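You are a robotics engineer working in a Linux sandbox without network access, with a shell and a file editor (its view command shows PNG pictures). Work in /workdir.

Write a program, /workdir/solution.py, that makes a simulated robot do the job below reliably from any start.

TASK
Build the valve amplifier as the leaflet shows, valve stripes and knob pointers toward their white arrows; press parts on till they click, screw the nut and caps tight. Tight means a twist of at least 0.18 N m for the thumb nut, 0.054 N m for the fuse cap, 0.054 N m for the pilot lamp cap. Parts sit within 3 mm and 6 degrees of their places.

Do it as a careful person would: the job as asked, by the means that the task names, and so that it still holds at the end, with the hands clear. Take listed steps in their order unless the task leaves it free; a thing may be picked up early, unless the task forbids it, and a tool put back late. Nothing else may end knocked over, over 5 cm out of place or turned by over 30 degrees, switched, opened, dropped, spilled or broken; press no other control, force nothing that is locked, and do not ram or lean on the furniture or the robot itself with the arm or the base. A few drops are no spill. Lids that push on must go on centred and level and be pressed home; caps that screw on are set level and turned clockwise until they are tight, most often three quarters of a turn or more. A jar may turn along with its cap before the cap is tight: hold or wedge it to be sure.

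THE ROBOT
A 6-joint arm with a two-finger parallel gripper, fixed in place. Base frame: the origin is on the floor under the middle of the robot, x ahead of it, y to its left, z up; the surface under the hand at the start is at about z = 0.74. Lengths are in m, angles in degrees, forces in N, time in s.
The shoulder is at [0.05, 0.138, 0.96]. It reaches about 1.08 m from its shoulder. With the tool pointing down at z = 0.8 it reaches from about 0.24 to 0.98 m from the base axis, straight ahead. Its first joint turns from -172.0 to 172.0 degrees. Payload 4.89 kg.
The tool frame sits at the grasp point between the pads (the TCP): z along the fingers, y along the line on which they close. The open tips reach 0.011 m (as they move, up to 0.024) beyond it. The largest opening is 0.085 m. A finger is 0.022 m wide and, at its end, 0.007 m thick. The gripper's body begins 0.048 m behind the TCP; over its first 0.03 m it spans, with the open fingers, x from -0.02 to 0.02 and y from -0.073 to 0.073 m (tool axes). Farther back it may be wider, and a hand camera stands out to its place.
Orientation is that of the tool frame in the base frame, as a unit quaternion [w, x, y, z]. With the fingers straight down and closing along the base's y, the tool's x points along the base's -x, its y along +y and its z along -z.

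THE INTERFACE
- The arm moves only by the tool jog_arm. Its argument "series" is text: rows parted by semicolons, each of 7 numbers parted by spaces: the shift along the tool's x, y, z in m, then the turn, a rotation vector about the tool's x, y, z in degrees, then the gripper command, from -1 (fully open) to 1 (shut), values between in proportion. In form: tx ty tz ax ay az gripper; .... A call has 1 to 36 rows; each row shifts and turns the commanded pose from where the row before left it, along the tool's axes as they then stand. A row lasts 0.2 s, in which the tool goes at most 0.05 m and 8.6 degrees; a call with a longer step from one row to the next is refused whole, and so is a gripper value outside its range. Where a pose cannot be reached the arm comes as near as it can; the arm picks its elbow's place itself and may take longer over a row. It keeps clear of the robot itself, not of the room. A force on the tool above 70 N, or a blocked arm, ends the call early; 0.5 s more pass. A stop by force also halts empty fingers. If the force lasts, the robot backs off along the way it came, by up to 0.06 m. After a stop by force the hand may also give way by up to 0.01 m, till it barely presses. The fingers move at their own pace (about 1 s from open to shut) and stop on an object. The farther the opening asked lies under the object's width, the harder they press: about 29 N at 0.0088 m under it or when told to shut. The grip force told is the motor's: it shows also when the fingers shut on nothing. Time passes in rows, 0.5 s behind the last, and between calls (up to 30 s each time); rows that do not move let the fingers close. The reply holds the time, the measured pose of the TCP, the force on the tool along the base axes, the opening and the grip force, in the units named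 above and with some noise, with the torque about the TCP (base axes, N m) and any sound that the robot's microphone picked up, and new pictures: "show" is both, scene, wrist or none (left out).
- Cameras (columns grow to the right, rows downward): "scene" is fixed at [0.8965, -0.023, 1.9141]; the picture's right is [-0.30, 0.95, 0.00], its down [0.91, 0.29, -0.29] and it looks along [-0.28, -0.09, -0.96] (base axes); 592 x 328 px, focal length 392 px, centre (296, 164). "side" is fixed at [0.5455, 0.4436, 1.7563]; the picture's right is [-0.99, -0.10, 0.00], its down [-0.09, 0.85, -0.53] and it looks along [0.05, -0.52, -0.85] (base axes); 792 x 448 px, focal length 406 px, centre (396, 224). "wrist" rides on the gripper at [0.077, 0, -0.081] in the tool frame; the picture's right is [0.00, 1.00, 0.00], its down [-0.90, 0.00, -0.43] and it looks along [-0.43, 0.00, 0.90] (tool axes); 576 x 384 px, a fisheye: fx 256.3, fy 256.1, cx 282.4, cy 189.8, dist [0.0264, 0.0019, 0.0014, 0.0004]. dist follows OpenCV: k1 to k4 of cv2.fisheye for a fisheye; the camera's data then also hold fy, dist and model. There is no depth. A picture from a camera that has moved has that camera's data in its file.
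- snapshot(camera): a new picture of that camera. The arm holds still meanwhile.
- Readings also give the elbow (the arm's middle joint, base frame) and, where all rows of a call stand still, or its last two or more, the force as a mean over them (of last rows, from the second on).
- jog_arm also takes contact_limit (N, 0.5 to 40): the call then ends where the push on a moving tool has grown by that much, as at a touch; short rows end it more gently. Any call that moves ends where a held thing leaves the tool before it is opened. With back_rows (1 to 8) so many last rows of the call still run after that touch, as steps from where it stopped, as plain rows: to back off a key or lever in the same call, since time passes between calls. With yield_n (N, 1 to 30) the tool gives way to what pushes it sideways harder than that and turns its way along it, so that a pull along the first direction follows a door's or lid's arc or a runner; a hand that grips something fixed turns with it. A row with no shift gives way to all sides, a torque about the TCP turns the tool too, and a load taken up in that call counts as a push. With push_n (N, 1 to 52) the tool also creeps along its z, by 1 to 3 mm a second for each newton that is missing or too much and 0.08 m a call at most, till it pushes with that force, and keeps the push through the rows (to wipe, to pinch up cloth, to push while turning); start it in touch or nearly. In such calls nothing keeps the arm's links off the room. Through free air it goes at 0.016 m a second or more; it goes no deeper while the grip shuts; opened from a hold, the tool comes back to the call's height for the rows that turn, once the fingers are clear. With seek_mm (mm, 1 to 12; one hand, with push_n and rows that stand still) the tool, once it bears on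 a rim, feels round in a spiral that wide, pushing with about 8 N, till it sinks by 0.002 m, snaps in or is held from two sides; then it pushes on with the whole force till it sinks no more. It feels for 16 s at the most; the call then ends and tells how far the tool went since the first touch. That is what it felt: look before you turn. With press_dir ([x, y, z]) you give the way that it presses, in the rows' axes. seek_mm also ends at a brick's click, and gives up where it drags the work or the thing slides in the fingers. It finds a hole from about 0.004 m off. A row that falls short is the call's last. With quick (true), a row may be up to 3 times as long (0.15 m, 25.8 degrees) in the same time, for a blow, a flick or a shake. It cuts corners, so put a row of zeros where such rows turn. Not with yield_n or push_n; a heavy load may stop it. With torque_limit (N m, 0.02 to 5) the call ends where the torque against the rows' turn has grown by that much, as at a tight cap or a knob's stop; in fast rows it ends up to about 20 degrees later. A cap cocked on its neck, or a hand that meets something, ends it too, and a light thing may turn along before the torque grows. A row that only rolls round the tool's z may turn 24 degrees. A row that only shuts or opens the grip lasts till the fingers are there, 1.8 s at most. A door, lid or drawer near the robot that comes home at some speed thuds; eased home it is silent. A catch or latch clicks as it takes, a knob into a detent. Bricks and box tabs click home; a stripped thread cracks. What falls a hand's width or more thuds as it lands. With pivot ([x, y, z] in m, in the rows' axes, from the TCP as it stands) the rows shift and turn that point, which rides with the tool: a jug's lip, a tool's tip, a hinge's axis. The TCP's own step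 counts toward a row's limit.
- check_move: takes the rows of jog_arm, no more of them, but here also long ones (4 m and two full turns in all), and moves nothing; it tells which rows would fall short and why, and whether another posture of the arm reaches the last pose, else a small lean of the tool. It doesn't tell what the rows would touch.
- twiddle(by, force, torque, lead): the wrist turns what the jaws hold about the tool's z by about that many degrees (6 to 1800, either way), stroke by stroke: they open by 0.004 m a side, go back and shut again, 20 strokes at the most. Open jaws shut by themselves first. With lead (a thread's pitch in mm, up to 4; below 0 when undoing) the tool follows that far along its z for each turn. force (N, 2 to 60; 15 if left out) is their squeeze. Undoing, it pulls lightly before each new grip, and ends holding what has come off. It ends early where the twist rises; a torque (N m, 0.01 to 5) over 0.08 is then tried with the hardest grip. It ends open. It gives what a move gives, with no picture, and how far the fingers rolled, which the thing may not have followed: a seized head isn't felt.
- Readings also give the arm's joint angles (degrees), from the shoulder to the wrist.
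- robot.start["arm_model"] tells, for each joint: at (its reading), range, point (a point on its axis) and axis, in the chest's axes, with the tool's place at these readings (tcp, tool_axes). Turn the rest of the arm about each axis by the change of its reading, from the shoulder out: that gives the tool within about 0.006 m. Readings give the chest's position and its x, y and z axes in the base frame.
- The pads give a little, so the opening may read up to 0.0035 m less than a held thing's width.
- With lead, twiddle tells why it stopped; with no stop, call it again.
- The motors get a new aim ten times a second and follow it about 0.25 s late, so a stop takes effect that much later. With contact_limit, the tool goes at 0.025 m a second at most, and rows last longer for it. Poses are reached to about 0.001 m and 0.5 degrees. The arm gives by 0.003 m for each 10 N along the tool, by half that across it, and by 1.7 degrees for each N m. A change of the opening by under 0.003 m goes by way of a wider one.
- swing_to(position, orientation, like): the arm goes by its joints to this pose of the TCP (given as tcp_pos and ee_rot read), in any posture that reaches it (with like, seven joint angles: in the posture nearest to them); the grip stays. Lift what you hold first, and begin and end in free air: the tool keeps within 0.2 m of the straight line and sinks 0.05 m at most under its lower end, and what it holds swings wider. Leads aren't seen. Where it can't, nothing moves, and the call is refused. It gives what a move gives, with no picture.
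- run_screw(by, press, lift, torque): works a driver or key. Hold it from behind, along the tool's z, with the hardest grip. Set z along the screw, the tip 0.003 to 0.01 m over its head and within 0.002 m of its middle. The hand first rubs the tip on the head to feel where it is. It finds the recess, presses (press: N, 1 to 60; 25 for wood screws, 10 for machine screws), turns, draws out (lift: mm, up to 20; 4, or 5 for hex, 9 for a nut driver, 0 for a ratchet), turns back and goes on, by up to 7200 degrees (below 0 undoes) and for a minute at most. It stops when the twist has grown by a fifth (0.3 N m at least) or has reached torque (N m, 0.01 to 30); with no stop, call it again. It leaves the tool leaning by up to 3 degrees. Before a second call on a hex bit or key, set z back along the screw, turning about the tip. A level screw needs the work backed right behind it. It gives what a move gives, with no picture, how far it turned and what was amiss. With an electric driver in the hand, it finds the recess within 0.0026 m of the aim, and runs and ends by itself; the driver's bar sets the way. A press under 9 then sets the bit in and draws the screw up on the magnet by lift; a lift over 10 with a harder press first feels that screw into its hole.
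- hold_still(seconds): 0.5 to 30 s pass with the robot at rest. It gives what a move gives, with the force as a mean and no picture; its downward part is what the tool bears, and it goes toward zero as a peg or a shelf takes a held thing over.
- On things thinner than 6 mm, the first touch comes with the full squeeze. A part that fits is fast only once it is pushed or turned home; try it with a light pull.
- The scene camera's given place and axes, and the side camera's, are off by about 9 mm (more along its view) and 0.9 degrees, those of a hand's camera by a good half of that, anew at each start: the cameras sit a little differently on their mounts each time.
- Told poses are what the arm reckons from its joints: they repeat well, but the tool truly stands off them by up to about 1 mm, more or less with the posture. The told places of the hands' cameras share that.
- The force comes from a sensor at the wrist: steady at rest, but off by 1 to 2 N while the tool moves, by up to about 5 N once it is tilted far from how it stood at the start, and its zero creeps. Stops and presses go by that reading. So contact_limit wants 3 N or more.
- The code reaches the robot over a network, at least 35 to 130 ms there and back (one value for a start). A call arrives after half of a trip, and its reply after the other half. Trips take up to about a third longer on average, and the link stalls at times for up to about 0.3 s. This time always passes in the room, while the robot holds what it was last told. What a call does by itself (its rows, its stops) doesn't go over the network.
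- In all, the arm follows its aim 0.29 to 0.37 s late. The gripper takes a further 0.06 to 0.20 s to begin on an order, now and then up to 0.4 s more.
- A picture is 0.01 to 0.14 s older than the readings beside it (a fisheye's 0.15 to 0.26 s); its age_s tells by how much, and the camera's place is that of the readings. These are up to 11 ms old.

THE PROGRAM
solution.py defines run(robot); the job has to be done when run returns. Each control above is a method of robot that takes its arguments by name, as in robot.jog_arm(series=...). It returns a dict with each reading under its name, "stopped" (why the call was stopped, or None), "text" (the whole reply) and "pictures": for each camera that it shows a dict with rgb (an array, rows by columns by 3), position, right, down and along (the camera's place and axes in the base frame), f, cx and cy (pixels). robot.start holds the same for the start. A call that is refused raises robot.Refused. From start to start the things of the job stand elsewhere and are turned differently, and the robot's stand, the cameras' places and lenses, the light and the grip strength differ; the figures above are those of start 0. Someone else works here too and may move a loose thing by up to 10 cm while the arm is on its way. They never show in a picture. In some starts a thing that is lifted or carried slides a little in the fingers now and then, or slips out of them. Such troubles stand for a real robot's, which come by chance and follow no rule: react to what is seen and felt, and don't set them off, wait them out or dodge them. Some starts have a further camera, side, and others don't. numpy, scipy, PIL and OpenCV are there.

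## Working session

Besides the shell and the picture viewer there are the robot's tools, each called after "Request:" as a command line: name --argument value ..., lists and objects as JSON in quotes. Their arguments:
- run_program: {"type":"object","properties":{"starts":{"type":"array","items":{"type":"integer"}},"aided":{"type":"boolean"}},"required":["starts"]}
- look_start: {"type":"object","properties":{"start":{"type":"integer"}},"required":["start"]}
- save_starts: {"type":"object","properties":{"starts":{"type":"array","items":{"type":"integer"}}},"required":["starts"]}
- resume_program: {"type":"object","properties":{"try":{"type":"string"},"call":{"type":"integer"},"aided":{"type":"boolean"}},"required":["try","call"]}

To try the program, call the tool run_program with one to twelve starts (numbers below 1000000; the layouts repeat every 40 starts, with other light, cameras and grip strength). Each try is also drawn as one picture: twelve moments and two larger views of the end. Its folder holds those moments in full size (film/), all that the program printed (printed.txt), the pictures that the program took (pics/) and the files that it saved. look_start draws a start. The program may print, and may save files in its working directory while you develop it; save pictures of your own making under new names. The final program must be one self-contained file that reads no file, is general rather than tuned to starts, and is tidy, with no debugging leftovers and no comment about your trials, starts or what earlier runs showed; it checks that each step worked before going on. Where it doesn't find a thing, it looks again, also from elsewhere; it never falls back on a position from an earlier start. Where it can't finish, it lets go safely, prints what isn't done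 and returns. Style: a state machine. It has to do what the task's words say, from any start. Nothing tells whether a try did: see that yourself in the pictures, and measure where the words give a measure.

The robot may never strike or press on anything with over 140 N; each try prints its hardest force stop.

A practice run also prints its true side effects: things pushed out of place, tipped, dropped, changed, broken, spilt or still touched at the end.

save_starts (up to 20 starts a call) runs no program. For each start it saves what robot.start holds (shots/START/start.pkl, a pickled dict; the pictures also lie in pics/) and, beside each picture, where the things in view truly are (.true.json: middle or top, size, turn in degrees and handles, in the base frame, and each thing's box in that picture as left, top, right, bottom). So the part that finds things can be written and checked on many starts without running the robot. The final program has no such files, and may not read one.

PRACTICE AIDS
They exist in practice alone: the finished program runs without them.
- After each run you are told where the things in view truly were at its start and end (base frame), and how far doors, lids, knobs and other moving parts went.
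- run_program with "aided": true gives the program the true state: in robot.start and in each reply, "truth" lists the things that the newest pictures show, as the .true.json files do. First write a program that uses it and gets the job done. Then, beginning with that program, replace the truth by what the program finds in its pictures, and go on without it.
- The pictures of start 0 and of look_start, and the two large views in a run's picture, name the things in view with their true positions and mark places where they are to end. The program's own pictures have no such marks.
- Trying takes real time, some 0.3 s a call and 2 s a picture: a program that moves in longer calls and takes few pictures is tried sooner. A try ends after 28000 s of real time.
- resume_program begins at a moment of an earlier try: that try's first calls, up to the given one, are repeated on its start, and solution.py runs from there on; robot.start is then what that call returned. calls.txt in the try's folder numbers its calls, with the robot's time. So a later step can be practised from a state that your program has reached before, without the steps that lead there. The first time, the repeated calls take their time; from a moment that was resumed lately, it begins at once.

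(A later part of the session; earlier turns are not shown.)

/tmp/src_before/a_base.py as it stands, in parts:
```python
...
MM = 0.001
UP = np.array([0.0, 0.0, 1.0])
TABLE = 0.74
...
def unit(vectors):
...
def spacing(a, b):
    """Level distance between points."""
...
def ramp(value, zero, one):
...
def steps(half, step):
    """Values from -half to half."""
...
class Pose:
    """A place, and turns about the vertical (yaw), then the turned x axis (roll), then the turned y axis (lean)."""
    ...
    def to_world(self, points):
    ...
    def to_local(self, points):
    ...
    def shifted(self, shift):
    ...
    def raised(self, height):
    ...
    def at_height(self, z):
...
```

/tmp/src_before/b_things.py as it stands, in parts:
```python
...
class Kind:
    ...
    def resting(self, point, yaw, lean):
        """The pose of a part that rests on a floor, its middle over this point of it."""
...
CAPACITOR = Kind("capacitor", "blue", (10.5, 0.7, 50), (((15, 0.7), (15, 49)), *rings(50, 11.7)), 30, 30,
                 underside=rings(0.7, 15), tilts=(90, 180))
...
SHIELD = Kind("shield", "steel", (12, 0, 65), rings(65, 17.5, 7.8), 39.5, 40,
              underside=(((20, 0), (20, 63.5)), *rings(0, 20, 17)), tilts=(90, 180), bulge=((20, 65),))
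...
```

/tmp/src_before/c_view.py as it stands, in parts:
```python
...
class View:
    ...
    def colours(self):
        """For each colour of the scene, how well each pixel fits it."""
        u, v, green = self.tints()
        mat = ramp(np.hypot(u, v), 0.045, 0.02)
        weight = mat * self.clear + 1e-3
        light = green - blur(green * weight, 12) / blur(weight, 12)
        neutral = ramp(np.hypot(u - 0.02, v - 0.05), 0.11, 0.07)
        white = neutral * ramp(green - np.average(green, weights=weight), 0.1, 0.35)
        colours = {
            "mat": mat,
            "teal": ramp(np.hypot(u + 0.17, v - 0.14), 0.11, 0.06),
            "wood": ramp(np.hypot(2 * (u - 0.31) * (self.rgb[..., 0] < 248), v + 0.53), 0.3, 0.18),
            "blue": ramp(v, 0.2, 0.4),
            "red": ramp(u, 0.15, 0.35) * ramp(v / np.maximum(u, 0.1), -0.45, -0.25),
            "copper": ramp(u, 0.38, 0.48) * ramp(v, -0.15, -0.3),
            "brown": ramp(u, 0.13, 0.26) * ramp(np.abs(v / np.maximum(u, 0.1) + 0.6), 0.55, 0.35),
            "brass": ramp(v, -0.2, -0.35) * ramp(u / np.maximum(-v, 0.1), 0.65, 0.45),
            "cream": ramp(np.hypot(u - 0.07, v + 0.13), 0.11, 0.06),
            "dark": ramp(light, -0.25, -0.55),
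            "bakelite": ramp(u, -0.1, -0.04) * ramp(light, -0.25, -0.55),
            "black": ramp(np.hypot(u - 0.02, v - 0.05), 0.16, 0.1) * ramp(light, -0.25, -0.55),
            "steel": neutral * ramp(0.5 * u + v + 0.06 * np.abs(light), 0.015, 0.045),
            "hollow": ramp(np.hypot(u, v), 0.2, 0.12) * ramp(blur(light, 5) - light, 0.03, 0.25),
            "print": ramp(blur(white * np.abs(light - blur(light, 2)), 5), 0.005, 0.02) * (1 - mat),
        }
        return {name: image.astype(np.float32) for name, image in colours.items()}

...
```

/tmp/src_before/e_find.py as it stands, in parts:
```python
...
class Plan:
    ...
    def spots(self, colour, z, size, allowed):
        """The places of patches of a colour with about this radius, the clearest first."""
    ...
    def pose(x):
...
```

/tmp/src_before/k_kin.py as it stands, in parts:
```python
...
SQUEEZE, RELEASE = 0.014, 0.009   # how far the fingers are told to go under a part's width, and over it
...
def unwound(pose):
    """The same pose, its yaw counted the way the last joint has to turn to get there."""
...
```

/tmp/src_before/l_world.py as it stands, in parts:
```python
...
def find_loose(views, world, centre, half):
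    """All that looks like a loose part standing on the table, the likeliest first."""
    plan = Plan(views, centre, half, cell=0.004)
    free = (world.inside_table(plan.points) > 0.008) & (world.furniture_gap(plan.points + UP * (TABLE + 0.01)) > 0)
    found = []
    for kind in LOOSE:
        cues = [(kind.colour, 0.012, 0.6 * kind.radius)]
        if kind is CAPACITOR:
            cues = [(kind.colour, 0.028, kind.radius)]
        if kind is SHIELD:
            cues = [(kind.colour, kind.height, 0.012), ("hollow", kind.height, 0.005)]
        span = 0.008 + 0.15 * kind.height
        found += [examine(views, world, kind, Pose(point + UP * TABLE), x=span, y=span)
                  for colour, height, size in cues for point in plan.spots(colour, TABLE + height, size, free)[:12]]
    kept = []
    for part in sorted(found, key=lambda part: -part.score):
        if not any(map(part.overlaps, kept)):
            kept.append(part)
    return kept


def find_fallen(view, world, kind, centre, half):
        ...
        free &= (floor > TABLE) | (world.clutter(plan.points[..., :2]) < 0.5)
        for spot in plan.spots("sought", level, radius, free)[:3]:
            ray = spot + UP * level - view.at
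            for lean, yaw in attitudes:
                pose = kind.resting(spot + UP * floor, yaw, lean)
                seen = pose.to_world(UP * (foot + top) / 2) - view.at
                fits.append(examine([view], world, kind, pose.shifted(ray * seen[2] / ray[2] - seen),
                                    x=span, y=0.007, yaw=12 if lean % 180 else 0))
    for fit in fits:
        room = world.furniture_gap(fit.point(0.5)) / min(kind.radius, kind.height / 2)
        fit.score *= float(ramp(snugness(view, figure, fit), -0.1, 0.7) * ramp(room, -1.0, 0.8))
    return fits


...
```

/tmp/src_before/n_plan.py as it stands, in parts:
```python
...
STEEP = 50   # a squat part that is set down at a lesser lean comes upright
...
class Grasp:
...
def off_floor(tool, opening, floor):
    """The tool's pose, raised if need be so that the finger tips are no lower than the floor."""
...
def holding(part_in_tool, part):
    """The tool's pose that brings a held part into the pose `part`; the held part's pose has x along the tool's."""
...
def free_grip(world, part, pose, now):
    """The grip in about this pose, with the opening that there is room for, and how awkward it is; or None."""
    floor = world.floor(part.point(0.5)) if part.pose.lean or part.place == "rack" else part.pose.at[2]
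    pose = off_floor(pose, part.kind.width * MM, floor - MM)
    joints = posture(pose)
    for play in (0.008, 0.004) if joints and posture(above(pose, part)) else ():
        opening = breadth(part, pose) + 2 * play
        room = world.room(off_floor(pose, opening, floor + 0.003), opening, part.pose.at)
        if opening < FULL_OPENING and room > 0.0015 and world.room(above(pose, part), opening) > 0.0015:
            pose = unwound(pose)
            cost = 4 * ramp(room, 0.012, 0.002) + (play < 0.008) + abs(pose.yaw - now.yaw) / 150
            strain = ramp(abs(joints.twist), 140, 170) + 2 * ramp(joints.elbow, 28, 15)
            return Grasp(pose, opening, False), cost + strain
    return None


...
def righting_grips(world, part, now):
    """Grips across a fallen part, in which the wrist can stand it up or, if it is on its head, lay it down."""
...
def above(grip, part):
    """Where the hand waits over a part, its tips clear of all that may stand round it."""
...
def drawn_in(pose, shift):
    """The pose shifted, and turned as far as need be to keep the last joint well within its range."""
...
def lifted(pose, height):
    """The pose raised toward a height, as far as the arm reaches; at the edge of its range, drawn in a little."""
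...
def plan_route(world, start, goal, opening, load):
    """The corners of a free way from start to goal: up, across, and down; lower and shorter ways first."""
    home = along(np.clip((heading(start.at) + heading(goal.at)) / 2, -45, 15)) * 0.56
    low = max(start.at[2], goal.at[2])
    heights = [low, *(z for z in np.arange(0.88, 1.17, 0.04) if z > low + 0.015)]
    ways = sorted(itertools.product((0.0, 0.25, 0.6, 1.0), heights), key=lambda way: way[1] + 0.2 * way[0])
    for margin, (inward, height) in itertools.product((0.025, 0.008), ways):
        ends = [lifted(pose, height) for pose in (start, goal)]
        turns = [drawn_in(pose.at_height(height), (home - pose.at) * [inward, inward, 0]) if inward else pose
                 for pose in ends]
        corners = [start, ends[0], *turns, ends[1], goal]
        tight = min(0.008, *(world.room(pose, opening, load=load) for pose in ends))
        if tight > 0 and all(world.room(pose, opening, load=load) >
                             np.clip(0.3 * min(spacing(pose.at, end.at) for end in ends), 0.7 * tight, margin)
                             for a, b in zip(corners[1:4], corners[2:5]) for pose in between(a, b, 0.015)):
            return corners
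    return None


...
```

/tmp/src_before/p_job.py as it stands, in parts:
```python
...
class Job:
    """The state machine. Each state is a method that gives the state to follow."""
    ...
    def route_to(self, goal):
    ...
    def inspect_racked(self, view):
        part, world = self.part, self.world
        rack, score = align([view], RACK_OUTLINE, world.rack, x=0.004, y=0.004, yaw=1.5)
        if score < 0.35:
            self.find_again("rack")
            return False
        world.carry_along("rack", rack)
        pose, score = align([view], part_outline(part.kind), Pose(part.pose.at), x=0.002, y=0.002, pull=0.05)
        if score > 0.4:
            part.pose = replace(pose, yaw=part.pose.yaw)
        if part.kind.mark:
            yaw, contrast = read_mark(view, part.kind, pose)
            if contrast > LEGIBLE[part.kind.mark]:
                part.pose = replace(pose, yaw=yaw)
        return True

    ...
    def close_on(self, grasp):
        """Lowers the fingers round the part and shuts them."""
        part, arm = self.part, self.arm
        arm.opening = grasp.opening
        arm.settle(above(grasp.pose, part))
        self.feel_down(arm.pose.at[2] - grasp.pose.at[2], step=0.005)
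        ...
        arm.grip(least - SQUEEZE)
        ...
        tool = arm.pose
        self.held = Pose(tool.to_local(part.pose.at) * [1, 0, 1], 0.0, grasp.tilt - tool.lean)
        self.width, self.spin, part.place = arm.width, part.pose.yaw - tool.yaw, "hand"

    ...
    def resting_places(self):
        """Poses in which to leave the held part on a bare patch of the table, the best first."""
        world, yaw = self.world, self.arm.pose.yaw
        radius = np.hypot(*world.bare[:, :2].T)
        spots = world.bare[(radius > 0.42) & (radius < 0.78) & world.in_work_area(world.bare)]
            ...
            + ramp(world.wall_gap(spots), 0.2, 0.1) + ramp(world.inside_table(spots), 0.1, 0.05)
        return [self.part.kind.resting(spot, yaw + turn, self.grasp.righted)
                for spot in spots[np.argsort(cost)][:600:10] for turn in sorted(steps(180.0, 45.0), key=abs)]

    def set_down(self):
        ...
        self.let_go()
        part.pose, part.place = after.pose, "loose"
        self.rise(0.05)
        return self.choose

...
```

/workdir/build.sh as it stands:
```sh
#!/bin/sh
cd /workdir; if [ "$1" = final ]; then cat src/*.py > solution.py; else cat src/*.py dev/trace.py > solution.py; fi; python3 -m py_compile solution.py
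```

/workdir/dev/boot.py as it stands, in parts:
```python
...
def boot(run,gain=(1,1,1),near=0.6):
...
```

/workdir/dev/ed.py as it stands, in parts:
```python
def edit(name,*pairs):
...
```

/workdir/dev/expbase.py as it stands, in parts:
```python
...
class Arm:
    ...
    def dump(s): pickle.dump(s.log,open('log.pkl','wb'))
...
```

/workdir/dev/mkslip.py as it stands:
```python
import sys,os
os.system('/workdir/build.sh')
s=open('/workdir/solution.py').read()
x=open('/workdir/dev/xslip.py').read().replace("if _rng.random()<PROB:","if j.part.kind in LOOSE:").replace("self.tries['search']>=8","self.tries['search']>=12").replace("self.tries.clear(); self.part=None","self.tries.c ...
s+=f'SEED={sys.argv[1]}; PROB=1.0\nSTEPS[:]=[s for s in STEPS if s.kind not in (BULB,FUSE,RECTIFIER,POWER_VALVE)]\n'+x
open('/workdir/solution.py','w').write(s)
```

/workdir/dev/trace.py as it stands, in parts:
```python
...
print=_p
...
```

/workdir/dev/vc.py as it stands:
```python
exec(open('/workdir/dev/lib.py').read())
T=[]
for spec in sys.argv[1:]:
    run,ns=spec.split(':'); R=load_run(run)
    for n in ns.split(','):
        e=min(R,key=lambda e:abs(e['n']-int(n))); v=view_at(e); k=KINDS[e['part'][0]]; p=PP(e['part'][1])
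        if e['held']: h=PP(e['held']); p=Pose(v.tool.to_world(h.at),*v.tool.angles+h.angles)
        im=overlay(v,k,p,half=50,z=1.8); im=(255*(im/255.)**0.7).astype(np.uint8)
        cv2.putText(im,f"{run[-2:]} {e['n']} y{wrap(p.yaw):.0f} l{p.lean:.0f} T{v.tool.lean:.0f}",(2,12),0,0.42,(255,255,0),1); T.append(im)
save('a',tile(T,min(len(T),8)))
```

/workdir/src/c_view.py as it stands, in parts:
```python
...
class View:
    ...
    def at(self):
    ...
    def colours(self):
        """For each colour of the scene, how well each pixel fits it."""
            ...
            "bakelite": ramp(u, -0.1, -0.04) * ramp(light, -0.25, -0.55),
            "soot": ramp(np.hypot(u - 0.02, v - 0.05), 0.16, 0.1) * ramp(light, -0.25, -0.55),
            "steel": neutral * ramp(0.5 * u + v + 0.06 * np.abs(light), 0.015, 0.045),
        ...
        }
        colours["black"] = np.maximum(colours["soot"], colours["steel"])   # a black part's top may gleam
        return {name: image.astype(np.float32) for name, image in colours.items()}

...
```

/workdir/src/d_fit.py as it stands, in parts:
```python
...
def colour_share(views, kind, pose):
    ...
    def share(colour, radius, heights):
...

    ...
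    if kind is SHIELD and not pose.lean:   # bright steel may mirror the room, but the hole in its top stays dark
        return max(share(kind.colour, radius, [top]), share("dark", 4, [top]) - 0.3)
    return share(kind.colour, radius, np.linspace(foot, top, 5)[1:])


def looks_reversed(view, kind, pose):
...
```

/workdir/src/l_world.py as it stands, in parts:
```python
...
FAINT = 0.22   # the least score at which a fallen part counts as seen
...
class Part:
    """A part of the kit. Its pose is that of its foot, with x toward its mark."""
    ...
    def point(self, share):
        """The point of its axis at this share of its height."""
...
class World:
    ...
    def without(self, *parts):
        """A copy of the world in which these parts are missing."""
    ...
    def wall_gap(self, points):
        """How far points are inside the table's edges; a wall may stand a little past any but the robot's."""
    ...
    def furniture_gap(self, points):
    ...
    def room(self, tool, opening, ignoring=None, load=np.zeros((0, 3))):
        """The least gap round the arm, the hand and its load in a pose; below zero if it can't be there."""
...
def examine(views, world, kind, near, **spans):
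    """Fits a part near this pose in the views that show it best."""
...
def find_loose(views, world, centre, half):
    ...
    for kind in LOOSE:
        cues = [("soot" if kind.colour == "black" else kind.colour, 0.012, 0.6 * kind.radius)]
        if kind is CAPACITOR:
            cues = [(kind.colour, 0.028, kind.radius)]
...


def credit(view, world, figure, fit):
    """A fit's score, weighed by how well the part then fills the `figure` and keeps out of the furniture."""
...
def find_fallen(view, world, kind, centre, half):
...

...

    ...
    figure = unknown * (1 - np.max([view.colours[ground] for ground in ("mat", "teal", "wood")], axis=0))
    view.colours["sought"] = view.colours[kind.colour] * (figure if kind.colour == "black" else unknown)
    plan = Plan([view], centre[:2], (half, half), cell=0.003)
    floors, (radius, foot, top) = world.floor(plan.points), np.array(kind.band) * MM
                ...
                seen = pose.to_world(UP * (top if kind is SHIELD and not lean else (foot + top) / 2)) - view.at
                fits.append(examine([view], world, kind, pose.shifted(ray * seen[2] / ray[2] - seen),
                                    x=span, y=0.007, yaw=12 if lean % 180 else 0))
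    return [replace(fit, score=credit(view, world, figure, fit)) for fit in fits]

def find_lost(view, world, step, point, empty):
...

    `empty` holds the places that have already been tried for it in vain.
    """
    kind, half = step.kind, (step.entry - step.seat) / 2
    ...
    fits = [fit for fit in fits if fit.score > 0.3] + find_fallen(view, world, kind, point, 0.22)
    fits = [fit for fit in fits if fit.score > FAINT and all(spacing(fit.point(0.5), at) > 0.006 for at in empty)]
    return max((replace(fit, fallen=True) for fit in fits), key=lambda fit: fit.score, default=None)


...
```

```bash
cd /workdir && cat > /tmp/e.py <<'E'
exec(open('/workdir/dev/ed.py').read())
edit('c_view.py',("""            "soot": ramp""","""            "black": ramp"""),("""        colours["black"] = np.maximum(colours["soot"], colours["steel"])   # a black part's top may gleam
""","""        colours["gloss"] = np.maximum(colours["black"], colours["steel"])
"""))
edit('l_world.py',("""        cues = [("soot" if kind.colour == "black" else kind.colour, 0.012, 0.6 * kind.radius)]
""","""        cues = [(kind.colour, 0.012, 0.6 * kind.radius)]
"""),("""    view.colours["sought"] = view.colours[kind.colour] * (figure if kind.colour == "black" else unknown)
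""","""    model, region = kind, unknown
    if kind.colour == "black":   # its top may gleam, and a shadow is as dark as its side
        model, region = replace(kind, colour="gloss"), figure
    view.colours["sought"] = region * view.colours[model.colour]
"""),("fits.append(examine([view], world, kind, pose.shifted(ray","fits.append(examine([view], world, model, pose.shifted(ray"),
("[replace(fit, score=credit(view, world, figure, fit)) for fit in fits]","[Part(kind, fit.pose, score=credit(view, world, figure, fit)) for fit in fits]"),
("""    `empty` holds the places that have already been tried for it in vain.
""","""    A fit counts for less at the `empty` places, which have already been tried for it in vain.
"""),
("""    fits = [fit for fit in fits if fit.score > FAINT and all(spacing(fit.point(0.5), at) > 0.006 for at in empty)]
    return max((replace(fit, fallen=True) for fit in fits), key=lambda fit: fit.score, default=None)
""","""    for fit in fits:
        fit.score *= 0.6 ** sum(spacing(fit.point(0.5), at) < 0.006 for at in empty)
        fit.fallen = True
    return max((fit for fit in fits if fit.score > FAINT), key=lambda fit: fit.score, default=None)
"""))
E
python3 /tmp/e.py && ./build.sh; awk 'length>120' src/*.py; python3 dev/bench.py black,fuse; sed -n 1,60p src/k_kin.py | grep -n "CAMERA\|def \|^[A-Z]"
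```

```text
H {'ok': 14, 'att': 7}; blacka {'ok': 13, 'far': 1, 'none': 2}; blacks {'ok': 11}; fuse a {'ok': 15, 'none': 2}; fuse s {'ok': 12}; 
5:SHOULDER = np.array([0.06, 0.0, 0.96])
6:UPPER_ARM, FOREARM, WRIST_SIDE, WRIST_LINK, HAND_LENGTH = 0.425, 0.392, 0.134, 0.1, 0.242
7:FULL_OPENING, FINGER_WIDTH = 0.0853, 0.022
8:SQUEEZE, RELEASE = 0.014, 0.009   # how far the fingers are told to go under a part's width, and over it
11:def tip_reach(opening):
16:def finger_boxes(opening):
24:PALM_BOX = np.array([(-30, -42, 64), (30, 42, 80)]) * MM   # what the palm hides from the camera
25:BODY_BOXES = np.array([[(-20, -42, 48), (20, 42, 80)], [(-22, -64, 80), (22, 64, 110)],
31:def hand_points(opening):
51:def base_angle(hub):
56:def posture(pose):
```

```bash
cd /workdir && sed -n 1,35p src/k_kin.py && cat > /tmp/e.py <<'E'
exec(open('/workdir/dev/ed.py').read())
edit('k_kin.py',("""PALM_BOX = ""","""CAMERA_AT = np.array([-77, 0, 81]) * MM
PALM_BOX = """))
edit('n_plan.py',("""            strain = ramp(abs(joints.twist), 140, 170) + 2 * ramp(joints.elbow, 28, 15)
""","""            if part.fallen:   # the furniture may hide it from the camera
                sight = np.linspace(part.point(0.5), above(pose, part).to_world(CAMERA_AT), 30)[2:]
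                cost += 4 * ramp(world.furniture_gap(sight).min(), 0.012, 0.002)
            strain = ramp(abs(joints.twist), 140, 170) + 2 * ramp(joints.elbow, 28, 15)
"""))
E
python3 /tmp/e.py && python3 dev/mkslip.py 11
```

```text
# ---------------------------------------------------------------- the arm

SHOULDER = np.array([0.06, 0.0, 0.96])
UPPER_ARM, FOREARM, WRIST_SIDE, WRIST_LINK, HAND_LENGTH = 0.425, 0.392, 0.134, 0.1, 0.242
FULL_OPENING, FINGER_WIDTH = 0.0853, 0.022
SQUEEZE, RELEASE = 0.014, 0.009   # how far the fingers are told to go under a part's width, and over it


def tip_reach(opening):
    """How far the finger tips stand beyond the TCP."""
    return float(np.interp(opening, [0.021, 0.0425, 0.064, FULL_OPENING], [0.0242, 0.0224, 0.0182, 0.0111]))


def finger_boxes(opening):
    """Lowest and highest corners of boxes round the fingers, from the TCP, with z up the hand."""
    half, tip = opening / 2 / MM, -tip_reach(opening) / MM
    right = [((-11, half, tip), (11, half + 8, tip + 19)), ((-11, half, tip + 19), (11, half + 14, tip + 38)),
             ((-14, half, tip + 38), (14, half + 31, tip + 60)), ((-20, half, 46), (20, 60 + 0.32 * half, 80))]
    return [np.sort(np.array(box) * [1, side, 1], axis=0) * MM for box in right for side in (1, -1)]


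PALM_BOX = np.array([(-30, -42, 64), (30, 42, 80)]) * MM   # what the palm hides from the camera
BODY_BOXES = np.array([[(-20, -42, 48), (20, 42, 80)], [(-22, -64, 80), (22, 64, 110)],
                       [(-38, -38, 78), (38, 38, 140)], [(-98, -20, 74), (-38, 20, 125)],
                       [(38, -25, 85), (58, 25, 140)]]) * MM


@lru_cache(maxsize=64)
def hand_points(opening):
    """Points on the surface of the hand, from the TCP."""
    points = []
    for low, high in [*finger_boxes(opening), *BODY_BOXES]:
        step = 0.006 if low[2] < 0.02 else 0.014
```

Request:
run_program --starts '[70,64,62,72,66,69,63]' --aided true

```text
start 70: the program ran to its end; ended at 1390 s after 588 calls; force stops 0; side effects: none; picture: runs/037_start70/film.png
truly, at the start (base frame, m): amplifier chassis middle [0.613, -0.135, 0.793], turned -90.0 degrees; ring transformer middle [0.647, -0.348, 0.755], turned -84.0 degrees; clamping washer middle [0.496, 0.189, 0.773], turned -60.0 degrees; fuse middle [0.528, 0.134, 0.768], turned -60.0 degrees; rectifier valve middle [0.463, 0.244, 0.802], turned -40.0 degrees; power valve middle [0.554, 0.223, 0.794], turned -75.0 degrees; power valve middle [0.522, 0.278, 0.794], turned -30.0 degrees; small valve middle [0.619, 0.113, 0.783], turned -85.0 degrees; small valve middle [0.561, 0.078, 0.783], turned -50.0 degrees; valve shield middle [0.492, -0.485, 0.772], turned 164.0 degrees; valve shield middle [0.807, -0.604, 0.772], turned 177.0 degrees; can capacitor middle [0.822, -0.478, 0.765], turned 163.0 degrees; can capacitor middle [0.739, -0.346, 0.765], turned -143.0 degrees; red knob middle [0.482, -0.38, 0.75], turned -167.0 degrees; cream knob middle [0.564, -0.399, 0.75], turned -126.0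 degrees; cream knob middle [0.572, -0.454, 0.75], turned -114.0 degrees
truly, at the end (base frame, m): amplifier chassis middle [0.612, -0.135, 0.793], turned -90.0 degrees; ring transformer middle [0.67, -0.019, 0.812], turned -39.0 degrees; clamping washer middle [0.67, -0.02, 0.828], turned -62.0 degrees; fuse middle [0.528, 0.134, 0.768], turned -60.0 degrees; rectifier valve middle [0.463, 0.244, 0.802], turned -40.0 degrees; power valve middle [0.554, 0.223, 0.794], turned -75.0 degrees; power valve middle [0.522, 0.278, 0.794], turned -30.0 degrees; small valve middle [0.61, -0.259, 0.821], turned -88.0 degrees; small valve middle [0.61, -0.191, 0.821], turned -89.0 degrees; valve shield middle [0.61, -0.191, 0.829], turned 166.0 degrees; valve shield middle [0.61, -0.259, 0.829], turned -168.0 degrees; can capacitor middle [0.61, -0.127, 0.821], turned -75.0 degrees; can capacitor middle [0.607, -0.067, 0.821], turned -157.0 degrees; red knob middle [0.543, -0.08, 0.81], turned -90.0 degrees; cream knob middle [0.544, -0.14, 0.81], turned -89.0 degrees; cream knob middle [0.544, -0.2, 0.81], turned -90.0 degrees
5tran:0z15 ok, 7thum:? ok, 8lamp:? ok, 9fuse:? ok, 10red :95z12 ok, 11crea:0z71 ok, 12crea:0z10 ok, 13blac:0z10 ok, 14capa:90z15 ok, 15capa:90z15 ok, 18shie:0z32 ok, 19shie:90z20 ok
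left 0 []

start 64: the program ran to its end; ended at 1794 s after 737 calls; force stops 0; side effects: none; picture: runs/037_start64/film.png
truly, at the start (base frame, m): amplifier chassis middle [0.589, -0.2, 0.793], turned -9.0 degrees; ring transformer middle [0.779, -0.382, 0.755], turned 55.0 degrees; clamping washer middle [0.593, 0.109, 0.773], turned -94.0 degrees; fuse middle [0.588, 0.045, 0.768], turned -94.0 degrees; rectifier valve middle [0.598, 0.173, 0.802], turned -74.0 degrees; power valve middle [0.661, 0.104, 0.794], turned -109.0 degrees; power valve middle [0.666, 0.168, 0.794], turned -64.0 degrees; small valve middle [0.651, -0.024, 0.783], turned -119.0 degrees; small valve middle [0.583, -0.019, 0.783], turned -84.0 degrees; valve shield middle [0.909, -0.529, 0.772], turned 47.0 degrees; valve shield middle [0.785, -0.592, 0.772], turned 148.0 degrees; can capacitor middle [0.718, -0.574, 0.765], turned -14.0 degrees; can capacitor middle [0.575, -0.392, 0.765], turned 37.0 degrees; red knob middle [0.572, -0.513, 0.75], turned 39.0 degrees; cream knob middle [0.695, -0.689, 0.75], turned 77.0 degrees; cream knob middle [0.778, -0.506, 0.75], turned -59.0 degrees
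truly, at the end (base frame, m): amplifier chassis middle [0.588, -0.199, 0.793], turned -9.0 degrees; ring transformer middle [0.484, -0.125, 0.812], turned -37.0 degrees; clamping washer middle [0.484, -0.124, 0.828], turned -92.0 degrees; fuse middle [0.588, 0.045, 0.768], turned -94.0 degrees; rectifier valve middle [0.598, 0.173, 0.802], turned -74.0 degrees; power valve middle [0.661, 0.104, 0.794], turned -109.0 degrees; power valve middle [0.666, 0.168, 0.794], turned -64.0 degrees; small valve middle [0.71, -0.221, 0.821], turned -9.0 degrees; small valve middle [0.643, -0.21, 0.821], turned -10.0 degrees; valve shield middle [0.643, -0.21, 0.829], turned 30.0 degrees; valve shield middle [0.585, -0.396, 0.76], turned 79.0 degrees; can capacitor middle [0.58, -0.2, 0.821], turned -61.0 degrees; can capacitor middle [0.521, -0.192, 0.821], turned -24.0 degrees; red knob middle [0.523, -0.258, 0.81], turned -9.0 degrees; cream knob middle [0.642, -0.277, 0.81], turned -9.0 degrees; cream knob middle [0.582, -0.267, 0.81], turned -9.0 degrees
5tran:0z83 ok, 7thum:? ok, 8lamp:? ok, 9fuse:? ok, 10red :0z71 ok, 11crea:95z12 ok, 12crea:95z12 ok, 13blac:? ok, 14capa:14z86 ok, 15capa:0z82 ok, 18shie:90z20 ok, 19nodrop FAIL
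left 0 []

start 62: the program ran to its end; ended at 1538 s after 642 calls; force stops 0; side effects: none; picture: runs/037_start62/film.png
truly, at the start (base frame, m): amplifier chassis middle [0.532, -0.101, 0.793], turned -13.0 degrees; ring transformer middle [0.545, -0.46, 0.755], turned 158.0 degrees; clamping washer middle [0.459, 0.237, 0.773], turned -77.0 degrees; fuse middle [0.474, 0.175, 0.768], turned -77.0 degrees; rectifier valve middle [0.445, 0.3, 0.802], turned -57.0 degrees; power valve middle [0.525, 0.253, 0.794], turned -92.0 degrees; power valve middle [0.511, 0.315, 0.794], turned -47.0 degrees; small valve middle [0.554, 0.128, 0.783], turned -102.0 degrees; small valve middle [0.488, 0.113, 0.783], turned -67.0 degrees; valve shield middle [0.627, -0.617, 0.772], turned -82.0 degrees; valve shield middle [0.775, -0.528, 0.772], turned 18.0 degrees; can capacitor middle [0.525, -0.619, 0.765], turned 163.0 degrees; can capacitor middle [0.323, -0.374, 0.765], turned -113.0 degrees; red knob middle [0.658, -0.518, 0.75], turned 68.0 degrees; cream knob middle [0.464, -0.567, 0.75], turned 75.0 degrees; cream knob middle [0.548, -0.299, 0.75], turned -158.0 degrees
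truly, at the end (base frame, m): amplifier chassis middle [0.532, -0.1, 0.793], turned -13.0 degrees; ring transformer middle [0.432, -0.017, 0.812], turned 80.0 degrees; clamping washer middle [0.432, -0.017, 0.828], turned -102.0 degrees; fuse middle [0.474, 0.175, 0.768], turned -77.0 degrees; rectifier valve middle [0.445, 0.3, 0.802], turned -57.0 degrees; power valve middle [0.525, 0.253, 0.794], turned -92.0 degrees; power valve middle [0.511, 0.315, 0.794], turned -47.0 degrees; small valve middle [0.652, -0.13, 0.821], turned -13.0 degrees; small valve middle [0.586, -0.115, 0.821], turned -13.0 degrees; valve shield middle [0.586, -0.115, 0.829], turned -75.0 degrees; valve shield middle [0.661, -0.415, 0.772], turned -54.0 degrees; can capacitor middle [0.523, -0.1, 0.821], turned 165.0 degrees; can capacitor middle [0.465, -0.089, 0.821], turned 158.0 degrees; red knob middle [0.463, -0.154, 0.81], turned -13.0 degrees; cream knob middle [0.58, -0.181, 0.81], turned -13.0 degrees; cream knob middle [0.521, -0.167, 0.81], turned -13.0 degrees
5tran:90z85 ok, 7thum:? ok, 8lamp:? ok, 9fuse:? ok, 10red :0z10 ok, 11crea:0z10 ok, 12crea:0z71 ok, 13blac:? ok, 14capa:90z71 ok, 15capa:0z25 ok, 18shie:0z32 ok, 19shie:90z20 FAIL
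left 0 []

start 72: the program ran to its end; ended at 1486 s after 584 calls; force stops 0; side effects: none; picture: runs/037_start72/film.png
truly, at the start (base frame, m): amplifier chassis middle [0.629, -0.071, 0.793], turned -88.0 degrees; ring transformer middle [0.382, -0.22, 0.755], turned 173.0 degrees; clamping washer middle [0.471, 0.268, 0.773], turned -70.0 degrees; fuse middle [0.493, 0.208, 0.768], turned -70.0 degrees; rectifier valve middle [0.449, 0.328, 0.802], turned -50.0 degrees; power valve middle [0.535, 0.291, 0.794], turned -85.0 degrees; power valve middle [0.513, 0.351, 0.794], turned -40.0 degrees; small valve middle [0.578, 0.17, 0.783], turned -95.0 degrees; small valve middle [0.514, 0.147, 0.783], turned -60.0 degrees; valve shield middle [0.547, -0.463, 0.772], turned -86.0 degrees; valve shield middle [0.769, -0.421, 0.772], turned 33.0 degrees; can capacitor middle [0.501, -0.531, 0.765], turned -66.0 degrees; can capacitor middle [0.597, -0.536, 0.765], turned -176.0 degrees; red knob middle [0.366, -0.423, 0.75], turned 59.0 degrees; cream knob middle [0.453, -0.021, 0.75], turned 132.0 degrees; cream knob middle [0.481, -0.132, 0.75], turned -23.0 degrees
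truly, at the end (base frame, m): 
5tran:20z80 ok, 7thum:? ok, 8lamp:? ok, 9fuse:? ok, 10red :0z10 ok, 11crea:0z66 ok, 12crea:0z66 ok, 13blac:? ok, 14capa:90z15 ok, 15capa:90z15 ok, 18shie:90z20 ok, 19nodrop FAIL
left 0 []

start 66: the program ran to its end; ended at 1711 s after 700 calls; force stops 0; side effects: none; picture: runs/037_start66/film.png
truly, at the start (base frame, m): amplifier chassis middle [0.732, -0.055, 0.793], turned -90.0 degrees; ring transformer middle [0.642, -0.464, 0.755], turned 157.0 degrees; clamping washer middle [0.598, 0.312, 0.773], turned -112.0 degrees; rectifier valve middle [0.622, 0.371, 0.802], turned -92.0 degrees; power valve middle [0.661, 0.286, 0.794], turned -127.0 degrees; power valve middle [0.685, 0.345, 0.794], turned -82.0 degrees; small valve middle [0.612, 0.167, 0.783], turned -137.0 degrees; small valve middle [0.55, 0.193, 0.783], turned -102.0 degrees; valve shield middle [0.66, -0.377, 0.772], turned 150.0 degrees; valve shield middle [0.725, -0.485, 0.772], turned 117.0 degrees; can capacitor middle [0.566, -0.113, 0.765], turned -149.0 degrees; can capacitor middle [0.809, -0.544, 0.765], turned 166.0 degrees; red knob middle [0.667, -0.293, 0.75], turned 5.0 degrees; cream knob middle [0.487, -0.478, 0.75], turned -85.0 degrees; cream knob middle [0.77, -0.297, 0.75], turned 147.0 degrees; black knob middle [0.565, -0.343, 0.75], turned 22.0 degrees
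truly, at the end (base frame, m): amplifier chassis middle [0.732, -0.054, 0.793], turned -91.0 degrees; ring transformer middle [0.792, 0.06, 0.812], turned 179.0 degrees; clamping washer middle [0.791, 0.06, 0.828], turned -134.0 degrees; fuse middle [0.574, 0.252, 0.768], turned -112.0 degrees; rectifier valve middle [0.622, 0.371, 0.802], turned -92.0 degrees; power valve middle [0.661, 0.286, 0.794], turned -127.0 degrees; power valve middle [0.685, 0.345, 0.794], turned -82.0 degrees; small valve middle [0.729, -0.178, 0.821], turned -90.0 degrees; small valve middle [0.729, -0.11, 0.821], turned -90.0 degrees; valve shield middle [0.729, -0.11, 0.829], turned 133.0 degrees; valve shield middle [0.729, -0.178, 0.829], turned 82.0 degrees; can capacitor middle [0.729, 0.014, 0.821], turned 23.0 degrees; can capacitor middle [0.73, -0.046, 0.821], turned 170.0 degrees; red knob middle [0.664, 0.001, 0.81], turned -91.0 degrees; cream knob middle [0.664, -0.059, 0.81], turned -90.0 degrees; cream knob middle [0.663, -0.119, 0.81], turned -89.0 degrees
5tran:0z15 ok, 7thum:? ok, 8lamp:? ok, 9fuse:? ok, 10red :0z71 ok, 11crea:0z10 ok, 12crea:0z71 ok, 13blac:0z10 ok, 14capa:180z81 ok, 15capa:90z15 ok, 18shie:0z32 ok, 19shie:90z20 ok
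left 0 []

start 69: the program ran to its end; ended at 1462 s after 620 calls; force stops 0; side effects: va can on the floor; picture: runs/037_start69/film.png
truly, at the start (base frame, m): amplifier chassis middle [0.716, -0.243, 0.793], turned -82.0 degrees; ring transformer middle [0.82, -0.492, 0.755], turned 104.0 degrees; clamping washer middle [0.59, 0.14, 0.773], turned -92.0 degrees; fuse middle [0.588, 0.076, 0.768], turned -92.0 degrees; rectifier valve middle [0.592, 0.204, 0.802], turned -72.0 degrees; power valve middle [0.658, 0.138, 0.794], turned -107.0 degrees; power valve middle [0.66, 0.202, 0.794], turned -62.0 degrees; small valve middle [0.654, 0.01, 0.783], turned -117.0 degrees; small valve middle [0.586, 0.012, 0.783], turned -82.0 degrees; valve shield middle [0.542, -0.566, 0.772], turned 54.0 degrees; valve shield middle [0.623, -0.552, 0.772], turned -70.0 degrees; can capacitor middle [0.924, -0.549, 0.765], turned 167.0 degrees; can capacitor middle [0.493, -0.427, 0.765], turned 179.0 degrees; red knob middle [0.71, -0.519, 0.75], turned -77.0 degrees; cream knob middle [0.744, -0.685, 0.75], turned 162.0 degrees; cream knob middle [0.643, -0.722, 0.75], turned -114.0 degrees
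truly, at the end (base frame, m): amplifier chassis middle [0.715, -0.244, 0.793], turned -82.0 degrees; ring transformer middle [0.757, -0.122, 0.812], turned 13.0 degrees; clamping washer middle [0.757, -0.122, 0.828], turned -136.0 degrees; fuse middle [0.588, 0.076, 0.768], turned -92.0 degrees; rectifier valve middle [0.592, 0.204, 0.802], turned -72.0 degrees; power valve middle [0.658, 0.138, 0.794], turned -107.0 degrees; power valve middle [0.66, 0.202, 0.794], turned -62.0 degrees; small valve middle [0.731, -0.367, 0.821], turned -81.0 degrees; small valve middle [0.721, -0.299, 0.821], turned -82.0 degrees; valve shield middle [0.721, -0.299, 0.829], turned 59.0 degrees; valve shield middle [0.731, -0.367, 0.829], turned -61.0 degrees; can capacitor middle [-0.004, -0.357, 0.015], turned 100.0 degrees; can capacitor middle [0.702, -0.177, 0.821], turned 136.0 degrees; red knob middle [0.64, -0.198, 0.81], turned -82.0 degrees; cream knob middle [0.657, -0.317, 0.81], turned -83.0 degrees; cream knob middle [0.649, -0.258, 0.81], turned -81.0 degrees
5tran:0z72 ok, 7thum:? ok, 8lamp:? ok, 9fuse:? ok, 10red :18z77 ok, 11crea:0z10 ok, 13blac:? ok, 14capa:90z15 ok, 15capa:90z-725 FAIL, 18shie:0z32 ok, 19shie:90z20 ok
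left 0 []

start 63: the simulator could not run this start; take another
```

```bash
cd /workdir && N=700 python3 dev/seg.py 037_start64 18 19; N=1100 python3 dev/seg.py 037_start62 19; N=700 python3 dev/seg.py 037_start72 18 19; ls runs/037_start63; tail -3 runs/037_start63/trace.txt; dmesg 2>/dev/null | tail -3; df -h /workdir | tail -1; free -m
```

```text
037_start64 18 : approa564[.785 -.593 .740].63 pick566(y95 l12) set_do572 approa579[.635 -.445 .740].93 pick581(y90 l0) aim585 <18shie:90z20 {'name':[0.671, -0.411, 0.76]> search590 approa592[.703 -.412 .760].31 pick594(y4 l-45) set_do600 approa607[.655 -.420 .740].38 approa609[.655 -.422 .805].52 approa611[.909 -.532 .740].84 pick613(y-30 l-22) set_do617 approa622[.660 -.410 .740].73 approa624[.652 -.426 .740].51 pick626(y-30 l-0) aim630 insert632 withdr639 aim640 insert642 withdr650 set_do651 approa658[.650 -.405 .740].56 search660 approa662[.671 -.410 .760].40 pick664(y61 l0) set_do670 approa677[.629 -.419 .760].48 approa679[.629 -.420 .760].48 approa681[.629 -.421 .760].45 pick683(y17 l45) set_do689 appr
037_start64 19 : search711x13 finish735 <GIVEUP>
037_start62 19 : approa576[.774 -.527 .740].49 pick578(y-16 l0) aim582 <19shie:90z20 {'name':[0.787, -0.457, 0.76]> search587 approa589[.790 -.425 .760].25 pick591(y-99 l-0) set_do596 approa603[.680 -.358 .760].31 pick605(y-99 l45) set_do611 approa618[.660 -.414 .740].47 approa620[.661 -.414 .805].52 search622x12 finish640 <GIVEUP>
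037_start72 18 : approa503[.546 -.465 .740].77 pick505(y14 l0) aim509 <18shie:90z20 {'name':[0.583, -0.267, 0.76]> search514 approa516[.591 -.238 .760].26 pick518(y73 l-45) set_do524 approa531[.610 -.325 .740].36 approa533[.609 -.326 .805].46 approa535[.768 -.423 .740].53 pick537(y1 l-0) aim543 insert545 press550 releas551 check553
037_start72 19 : search554x10 approa574[.609 -.326 .740].28 approa576[.609 -.326 .805].48 search578x3 finish582 <GIVEUP>
pics
printed.txt
solution.py
trace.txt
14 capacitor recover #348 t836 r3568 at[0.638 -0.596 0.797] y-92 l-30 w57.6 h-11.6 held[-4.3 -0.0 -12.3]
14 capacitor finish #348 t836 r3568 at[0.638 -0.596 0.797] y-92 l-30 w57.6 h-11.6 held[-4.3 -0.0 -12.3]
   GIVEUP
/dev/vda        252G   11G   71G  13% /
               total        used        free      shared  buff/cache   available
Mem:            3984         377        3571          13         288        3607
Swap:              0           0           0
```

```bash
cd /workdir && grep -E "^[0-9]+ .* #|TROUBLE|DROPPED" runs/037_start63/trace.txt | tail -32 | cut -c1-150; cat runs/037_start63/printed.txt | tail -5; python3 dev/vc.py 037_start64:609,611,624,658 037_start62:620,622 037_start72:533,535
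```

```text
14 capacitor pick #344 t824 r752 at[0.638 -0.595 0.842] y-96 l-30 w74.2 part[0.617 -0.598 0.755] s0.50
14 capacitor set_down #348 t836 r758 at[0.638 -0.596 0.797] y-92 l-30 w57.6 h-11.6 held[-4.3 -0.0 -12.3]
   TROUBLE there is no free place for it
14 capacitor recover #348 t836 r1078 at[0.638 -0.596 0.797] y-92 l-30 w57.6 h-11.6 held[-4.3 -0.0 -12.3]
14 capacitor set_down #348 t836 r1078 at[0.638 -0.596 0.797] y-92 l-30 w57.6 h-11.6 held[-4.3 -0.0 -12.3]
   TROUBLE there is no free place for it
14 capacitor recover #348 t836 r1372 at[0.638 -0.596 0.797] y-92 l-30 w57.6 h-11.6 held[-4.3 -0.0 -12.3]
14 capacitor set_down #348 t836 r1372 at[0.638 -0.596 0.797] y-92 l-30 w57.6 h-11.6 held[-4.3 -0.0 -12.3]
   TROUBLE there is no free place for it
14 capacitor recover #348 t836 r1674 at[0.638 -0.596 0.797] y-92 l-30 w57.6 h-11.6 held[-4.3 -0.0 -12.3]
14 capacitor set_down #348 t836 r1674 at[0.638 -0.596 0.797] y-92 l-30 w57.6 h-11.6 held[-4.3 -0.0 -12.3]
   TROUBLE there is no free place for it
14 capacitor recover #348 t836 r1972 at[0.638 -0.596 0.797] y-92 l-30 w57.6 h-11.6 held[-4.3 -0.0 -12.3]
14 capacitor set_down #348 t836 r1972 at[0.638 -0.596 0.797] y-92 l-30 w57.6 h-11.6 held[-4.3 -0.0 -12.3]
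   TROUBLE there is no free place for it
14 capacitor recover #348 t836 r2245 at[0.638 -0.596 0.797] y-92 l-30 w57.6 h-11.6 held[-4.3 -0.0 -12.3]
14 capacitor set_down #348 t836 r2245 at[0.638 -0.596 0.797] y-92 l-30 w57.6 h-11.6 held[-4.3 -0.0 -12.3]
   TROUBLE there is no free place for it
14 capacitor recover #348 t836 r2517 at[0.638 -0.596 0.797] y-92 l-30 w57.6 h-11.6 held[-4.3 -0.0 -12.3]
14 capacitor set_down #348 t836 r2517 at[0.638 -0.596 0.797] y-92 l-30 w57.6 h-11.6 held[-4.3 -0.0 -12.3]
   TROUBLE there is no free place for it
14 capacitor recover #348 t836 r2789 at[0.638 -0.596 0.797] y-92 l-30 w57.6 h-11.6 held[-4.3 -0.0 -12.3]
14 capacitor set_down #348 t836 r2789 at[0.638 -0.596 0.797] y-92 l-30 w57.6 h-11.6 held[-4.3 -0.0 -12.3]
   TROUBLE there is no free place for it
14 capacitor recover #348 t836 r3043 at[0.638 -0.596 0.797] y-92 l-30 w57.6 h-11.6 held[-4.3 -0.0 -12.3]
14 capacitor set_down #348 t836 r3043 at[0.638 -0.596 0.797] y-92 l-30 w57.6 h-11.6 held[-4.3 -0.0 -12.3]
   TROUBLE there is no free place for it
14 capacitor recover #348 t836 r3303 at[0.638 -0.596 0.797] y-92 l-30 w57.6 h-11.6 held[-4.3 -0.0 -12.3]
14 capacitor set_down #348 t836 r3303 at[0.638 -0.596 0.797] y-92 l-30 w57.6 h-11.6 held[-4.3 -0.0 -12.3]
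   TROUBLE there is no free place for it
14 capacitor recover #348 t836 r3568 at[0.638 -0.596 0.797] y-92 l-30 w57.6 h-11.6 held[-4.3 -0.0 -12.3]
14 capacitor finish #348 t836 r3568 at[0.638 -0.596 0.797] y-92 l-30 w57.6 h-11.6 held[-4.3 -0.0 -12.3]
```

View /workdir/v/a.png

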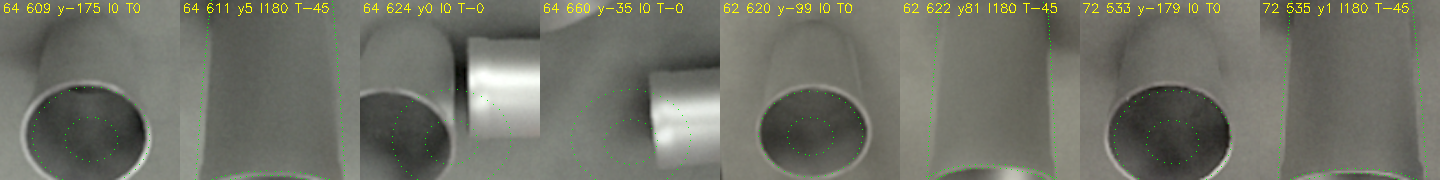

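```bash
cd /workdir && grep -E "^14 .* #|TROUBLE|DROPPED" runs/037_start63/trace.txt | sed -n '/^14 /,$p' | head -16 | cut -c1-170; ls runs/037_start63/pics | tail -3; cat > /tmp/t.py <<'E'
__name__='x'
exec(open('/workdir/dev/boot.py').read())
R,S,W,cam,miss=boot('031_start63')
print(W.table.at,W.table.yaw,W.table_half,W.chassis.at,W.chassis.yaw,W.leaflet.at)
for p in W.loose: print(p.kind.name,p.pose.at.round(3))
tool=Pose(np.array([0.638,-0.596,0.797]),-92,-30)
print(W.wall_gap(tool.at))
W0=W.without(*W.loose)
for z in (0.797,0.842,0.88,0.96,1.04): print(z,W0.room(tool.at_height(z),0.0576))
pickle.dump(W.bare,open('/tmp/bare.pkl','wb'))
E
python3 /tmp/t.py
```

```text
14 capacitor approach #325 t776 r717 at[0.770 -0.127 0.866] y85 l-0 w30.7 part[0.500 -0.519 0.740] s0.61
14 capacitor pick #327 t782 r722 at[0.500 -0.520 0.840] y60 l-0 w45.4 part[0.500 -0.520 0.740] s0.42
14 capacitor aim #333 t792 r727 at[0.501 -0.521 0.824] y55 l-0 w30.1 h-26.2 held[-0.2 0.0 -54.1]
   DROPPED 14capa:90z15 {'name': 'can capacitor', 'centre': [0.638, -0.612, 0.755], 'size': [0.03, 0.03, 0.05], 'yaw': 57.0, 'tilt': 90, 'foot_top_z': [0.735, 0.775]}
   TROUBLE test drop
14 capacitor recover #336 t798 r731 at[0.509 -0.465 0.919] y57 l0 w15.7 h69.4 held[-0.2 0.0 -54.1]
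14 capacitor search #338 t800 r733 at[0.509 -0.465 0.919] y57 l0 w23.7
14 capacitor search #340 t807 r737 at[0.479 -0.438 0.990] y-42 l-16 w85.1
14 capacitor approach #342 t812 r740 at[0.474 -0.484 0.990] y28 l0 w85.1 part[0.616 -0.596 0.755] s0.28
14 capacitor pick #344 t824 r752 at[0.638 -0.595 0.842] y-96 l-30 w74.2 part[0.617 -0.598 0.755] s0.50
14 capacitor set_down #348 t836 r758 at[0.638 -0.596 0.797] y-92 l-30 w57.6 h-11.6 held[-4.3 -0.0 -12.3]
   TROUBLE there is no free place for it
14 capacitor recover #348 t836 r1078 at[0.638 -0.596 0.797] y-92 l-30 w57.6 h-11.6 held[-4.3 -0.0 -12.3]
14 capacitor set_down #348 t836 r1078 at[0.638 -0.596 0.797] y-92 l-30 w57.6 h-11.6 held[-4.3 -0.0 -12.3]
   TROUBLE there is no free place for it
14 capacitor recover #348 t836 r1372 at[0.638 -0.596 0.797] y-92 l-30 w57.6 h-11.6 held[-4.3 -0.0 -12.3]
389_wrist.png
392_wrist.json
392_wrist.png
[0.747 0.018 0.74 ] 0.0 [0.387 0.636] [ 0.64150228 -0.06753142  0.79601286] 3.771973315432658 [ 0.90207981 -0.02106013  0.74      ]
transformer [ 0.464 -0.36   0.74 ]
fuse cap [ 0.503 -0.463  0.74 ]
capacitor [ 0.576 -0.482  0.74 ]
cream knob [ 0.649 -0.414  0.74 ]
capacitor [ 0.5   -0.519  0.74 ]
lamp cap [ 0.828 -0.539  0.74 ]
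shield [ 0.723 -0.389  0.74 ]
red knob [ 0.638 -0.286  0.74 ]
black knob [ 0.438 -0.53   0.74 ]
cream knob [ 0.85  -0.342  0.74 ]
thumb nut [ 0.9   -0.293  0.74 ]
0.02200000000000002
0.797 0.009508096298621808
0.842 0.009508096298621808
0.88 0.009508096298621808
0.96 0.009508096298621808
1.04 0.009508096298621808
```

```bash
cd /workdir && cat > /tmp/e.py <<'E'
exec(open('/workdir/dev/ed.py').read())
edit('n_plan.py',("""    low = max(start.at[2], goal.at[2])
""","""    outset = start
    if world.room(lifted(start, 1.0), opening, load=load) < MM:   # it starts hard by a wall
        outset = drawn_in(start, 0.025 * unit((home - start.at) * [1, 1, 0]))
    low = max(start.at[2], goal.at[2])
"""),("ends = [lifted(pose, height) for pose in (start, goal)]","ends = [lifted(pose, height) for pose in (outset, goal)]"))
edit('d_fit.py',("""        return max(share(kind.colour, radius, [top]), share("dark", 4, [top]) - 0.3)
""","""        return max(share(kind.colour, radius, [top]), share("dark", 4, [top]) - 0.3)
    if kind is SHIELD and pose.lean == 180:   # all that shows of it mirrors the mat
        return 0.5
"""))
edit('p_job.py',("""        self.held = Pose(tool.to_local(part.pose.at) * [1, 0, 1], 0.0, grasp.tilt - tool.lean)
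""","""        middle = Pose(tool.to_local(part.point(0.5)) * [1, 0, 1], 0.0, grasp.tilt - tool.lean)
        self.held = replace(middle, at=middle.to_world(-UP * part.kind.height / 2))
"""),('''        """Poses in which to leave the held part on a bare patch of the table, the best first."""
        world, yaw = self.world, self.arm.pose.yaw
''','''        """Poses of the tool and of the held part for leaving that on a bare patch of the table, the best first."""
        world, kind, yaw = self.world, self.part.kind, self.arm.pose.yaw
'''),("""        return [self.part.kind.resting(spot, yaw + turn, self.grasp.righted)
                for spot in spots[np.argsort(cost)][:600:10] for turn in sorted(steps(180.0, 45.0), key=abs)]
""","""        for spot, turn in itertools.product(spots[np.argsort(cost)][:600:10], sorted(steps(180.0, 45.0), key=abs)):
            place = kind.resting(spot, yaw + turn, self.grasp.righted)
            tool = off_floor(unwound(holding(self.held, place)), self.width, TABLE + 0.002)
            after = Pose(place.at, place.yaw + 180.0 * (place.lean < 0), abs(place.lean))
            if after.lean <= STEEP:
                after = Pose(place.at, place.yaw + self.spin).at_height(TABLE)
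            if world.room(tool, self.width + RELEASE) > 0.01 \\
                    and (not after.lean or any(righting_grips(world, Part(kind, after), tool))):
                yield tool, after
"""),("""        part, world = self.part, self.world
        for place in self.resting_places():
            tool = off_floor(unwound(holding(self.held, place)), self.width, TABLE + 0.002)
            after = Part(part.kind, Pose(place.at, place.yaw + 180.0 * (place.lean < 0), abs(place.lean)))
            if after.pose.lean <= STEEP:
                after.pose = Pose(place.at, place.yaw + self.spin).at_height(TABLE)
            if world.room(tool, self.width + RELEASE) > 0.01 and self.route_to(tool.raised(0.08)) \\
                    and (not after.pose.lean or any(righting_grips(world, after, tool))):
                break
""","""        for tool, after in itertools.islice(self.resting_places(), 20):
            if self.route_to(tool.raised(0.08)):
                break
"""),("""        part.pose, part.place = after.pose, "loose"
""","""        self.part.pose, self.part.place = after, "loose"
"""))
E
python3 /tmp/e.py && ./build.sh && awk 'length>120' src/*.py; cat > /tmp/t.py <<'E'
__name__='x'
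exec(open('/workdir/dev/boot.py').read())
R,S,W,cam,miss=boot('031_start63')
W.parts=[p for p in W.parts if p.kind is SHIELD]
class A: pass
job=Job.__new__(Job); job.world=W; job.arm=A(); job.arm.opening=0.04; job.width=0.0576; job.spin=0
job.part=Part(CAPACITOR,Pose(np.zeros(3)),'hand'); job.grasp=Grasp(None,0,False,90,90)
for y in (-0.596,-0.61):
  for held in (Pose(np.array([-4.3,0,-12.3])*MM,0,120),Pose(np.array([-26,0,0])*MM,0,120)):
    job.arm.pose=Pose(np.array([0.638,y,0.797]),-92,-30); job.held=held; t=time.time()
    for i,(tool,after) in enumerate(itertools.islice(job.resting_places(),20)):
        r=job.route_to(tool.raised(0.08))
        if r: break
    print(y,i,r and [p.at.round(3) for p in r[:3]],round(time.time()-t,1))
E
python3 /tmp/t.py; python3 dev/t18.py 037_start64:609,611 037_start62:620,622 037_start72:533,535
```

```text
-0.596 19 None 22.2
-0.596 0 [array([ 0.638, -0.596,  0.797]), array([ 0.638, -0.596,  0.848]), array([ 0.638, -0.596,  0.848])] 0.1
-0.61 19 None 22.0
-0.61 0 [array([ 0.638, -0.61 ,  0.797]), array([ 0.623, -0.59 ,  0.848]), array([ 0.623, -0.59 ,  0.848])] 0.1
037_start64 609 shield (0.52, np.float64(180.0), 365, array([ 0.655, -0.422,  0.772])) True
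037_start64 611 shield (0.43, np.float64(180.0), 365, array([ 0.655, -0.42 ,  0.772])) True
037_start62 620 shield (0.52, np.float64(180.0), 81, array([ 0.661, -0.414,  0.772])) True
037_start62 622 shield (0.37, np.float64(180.0), 81, array([ 0.662, -0.415,  0.772])) True
037_start72 533 shield (0.46, np.float64(180.0), 361, array([ 0.609, -0.326,  0.772])) True
037_start72 535 shield (0.39, np.float64(180.0), 361, array([ 0.61 , -0.325,  0.772])) True
```

```bash
cd /workdir && python3 dev/mkslip.py 12
```

```text
(no output)
```

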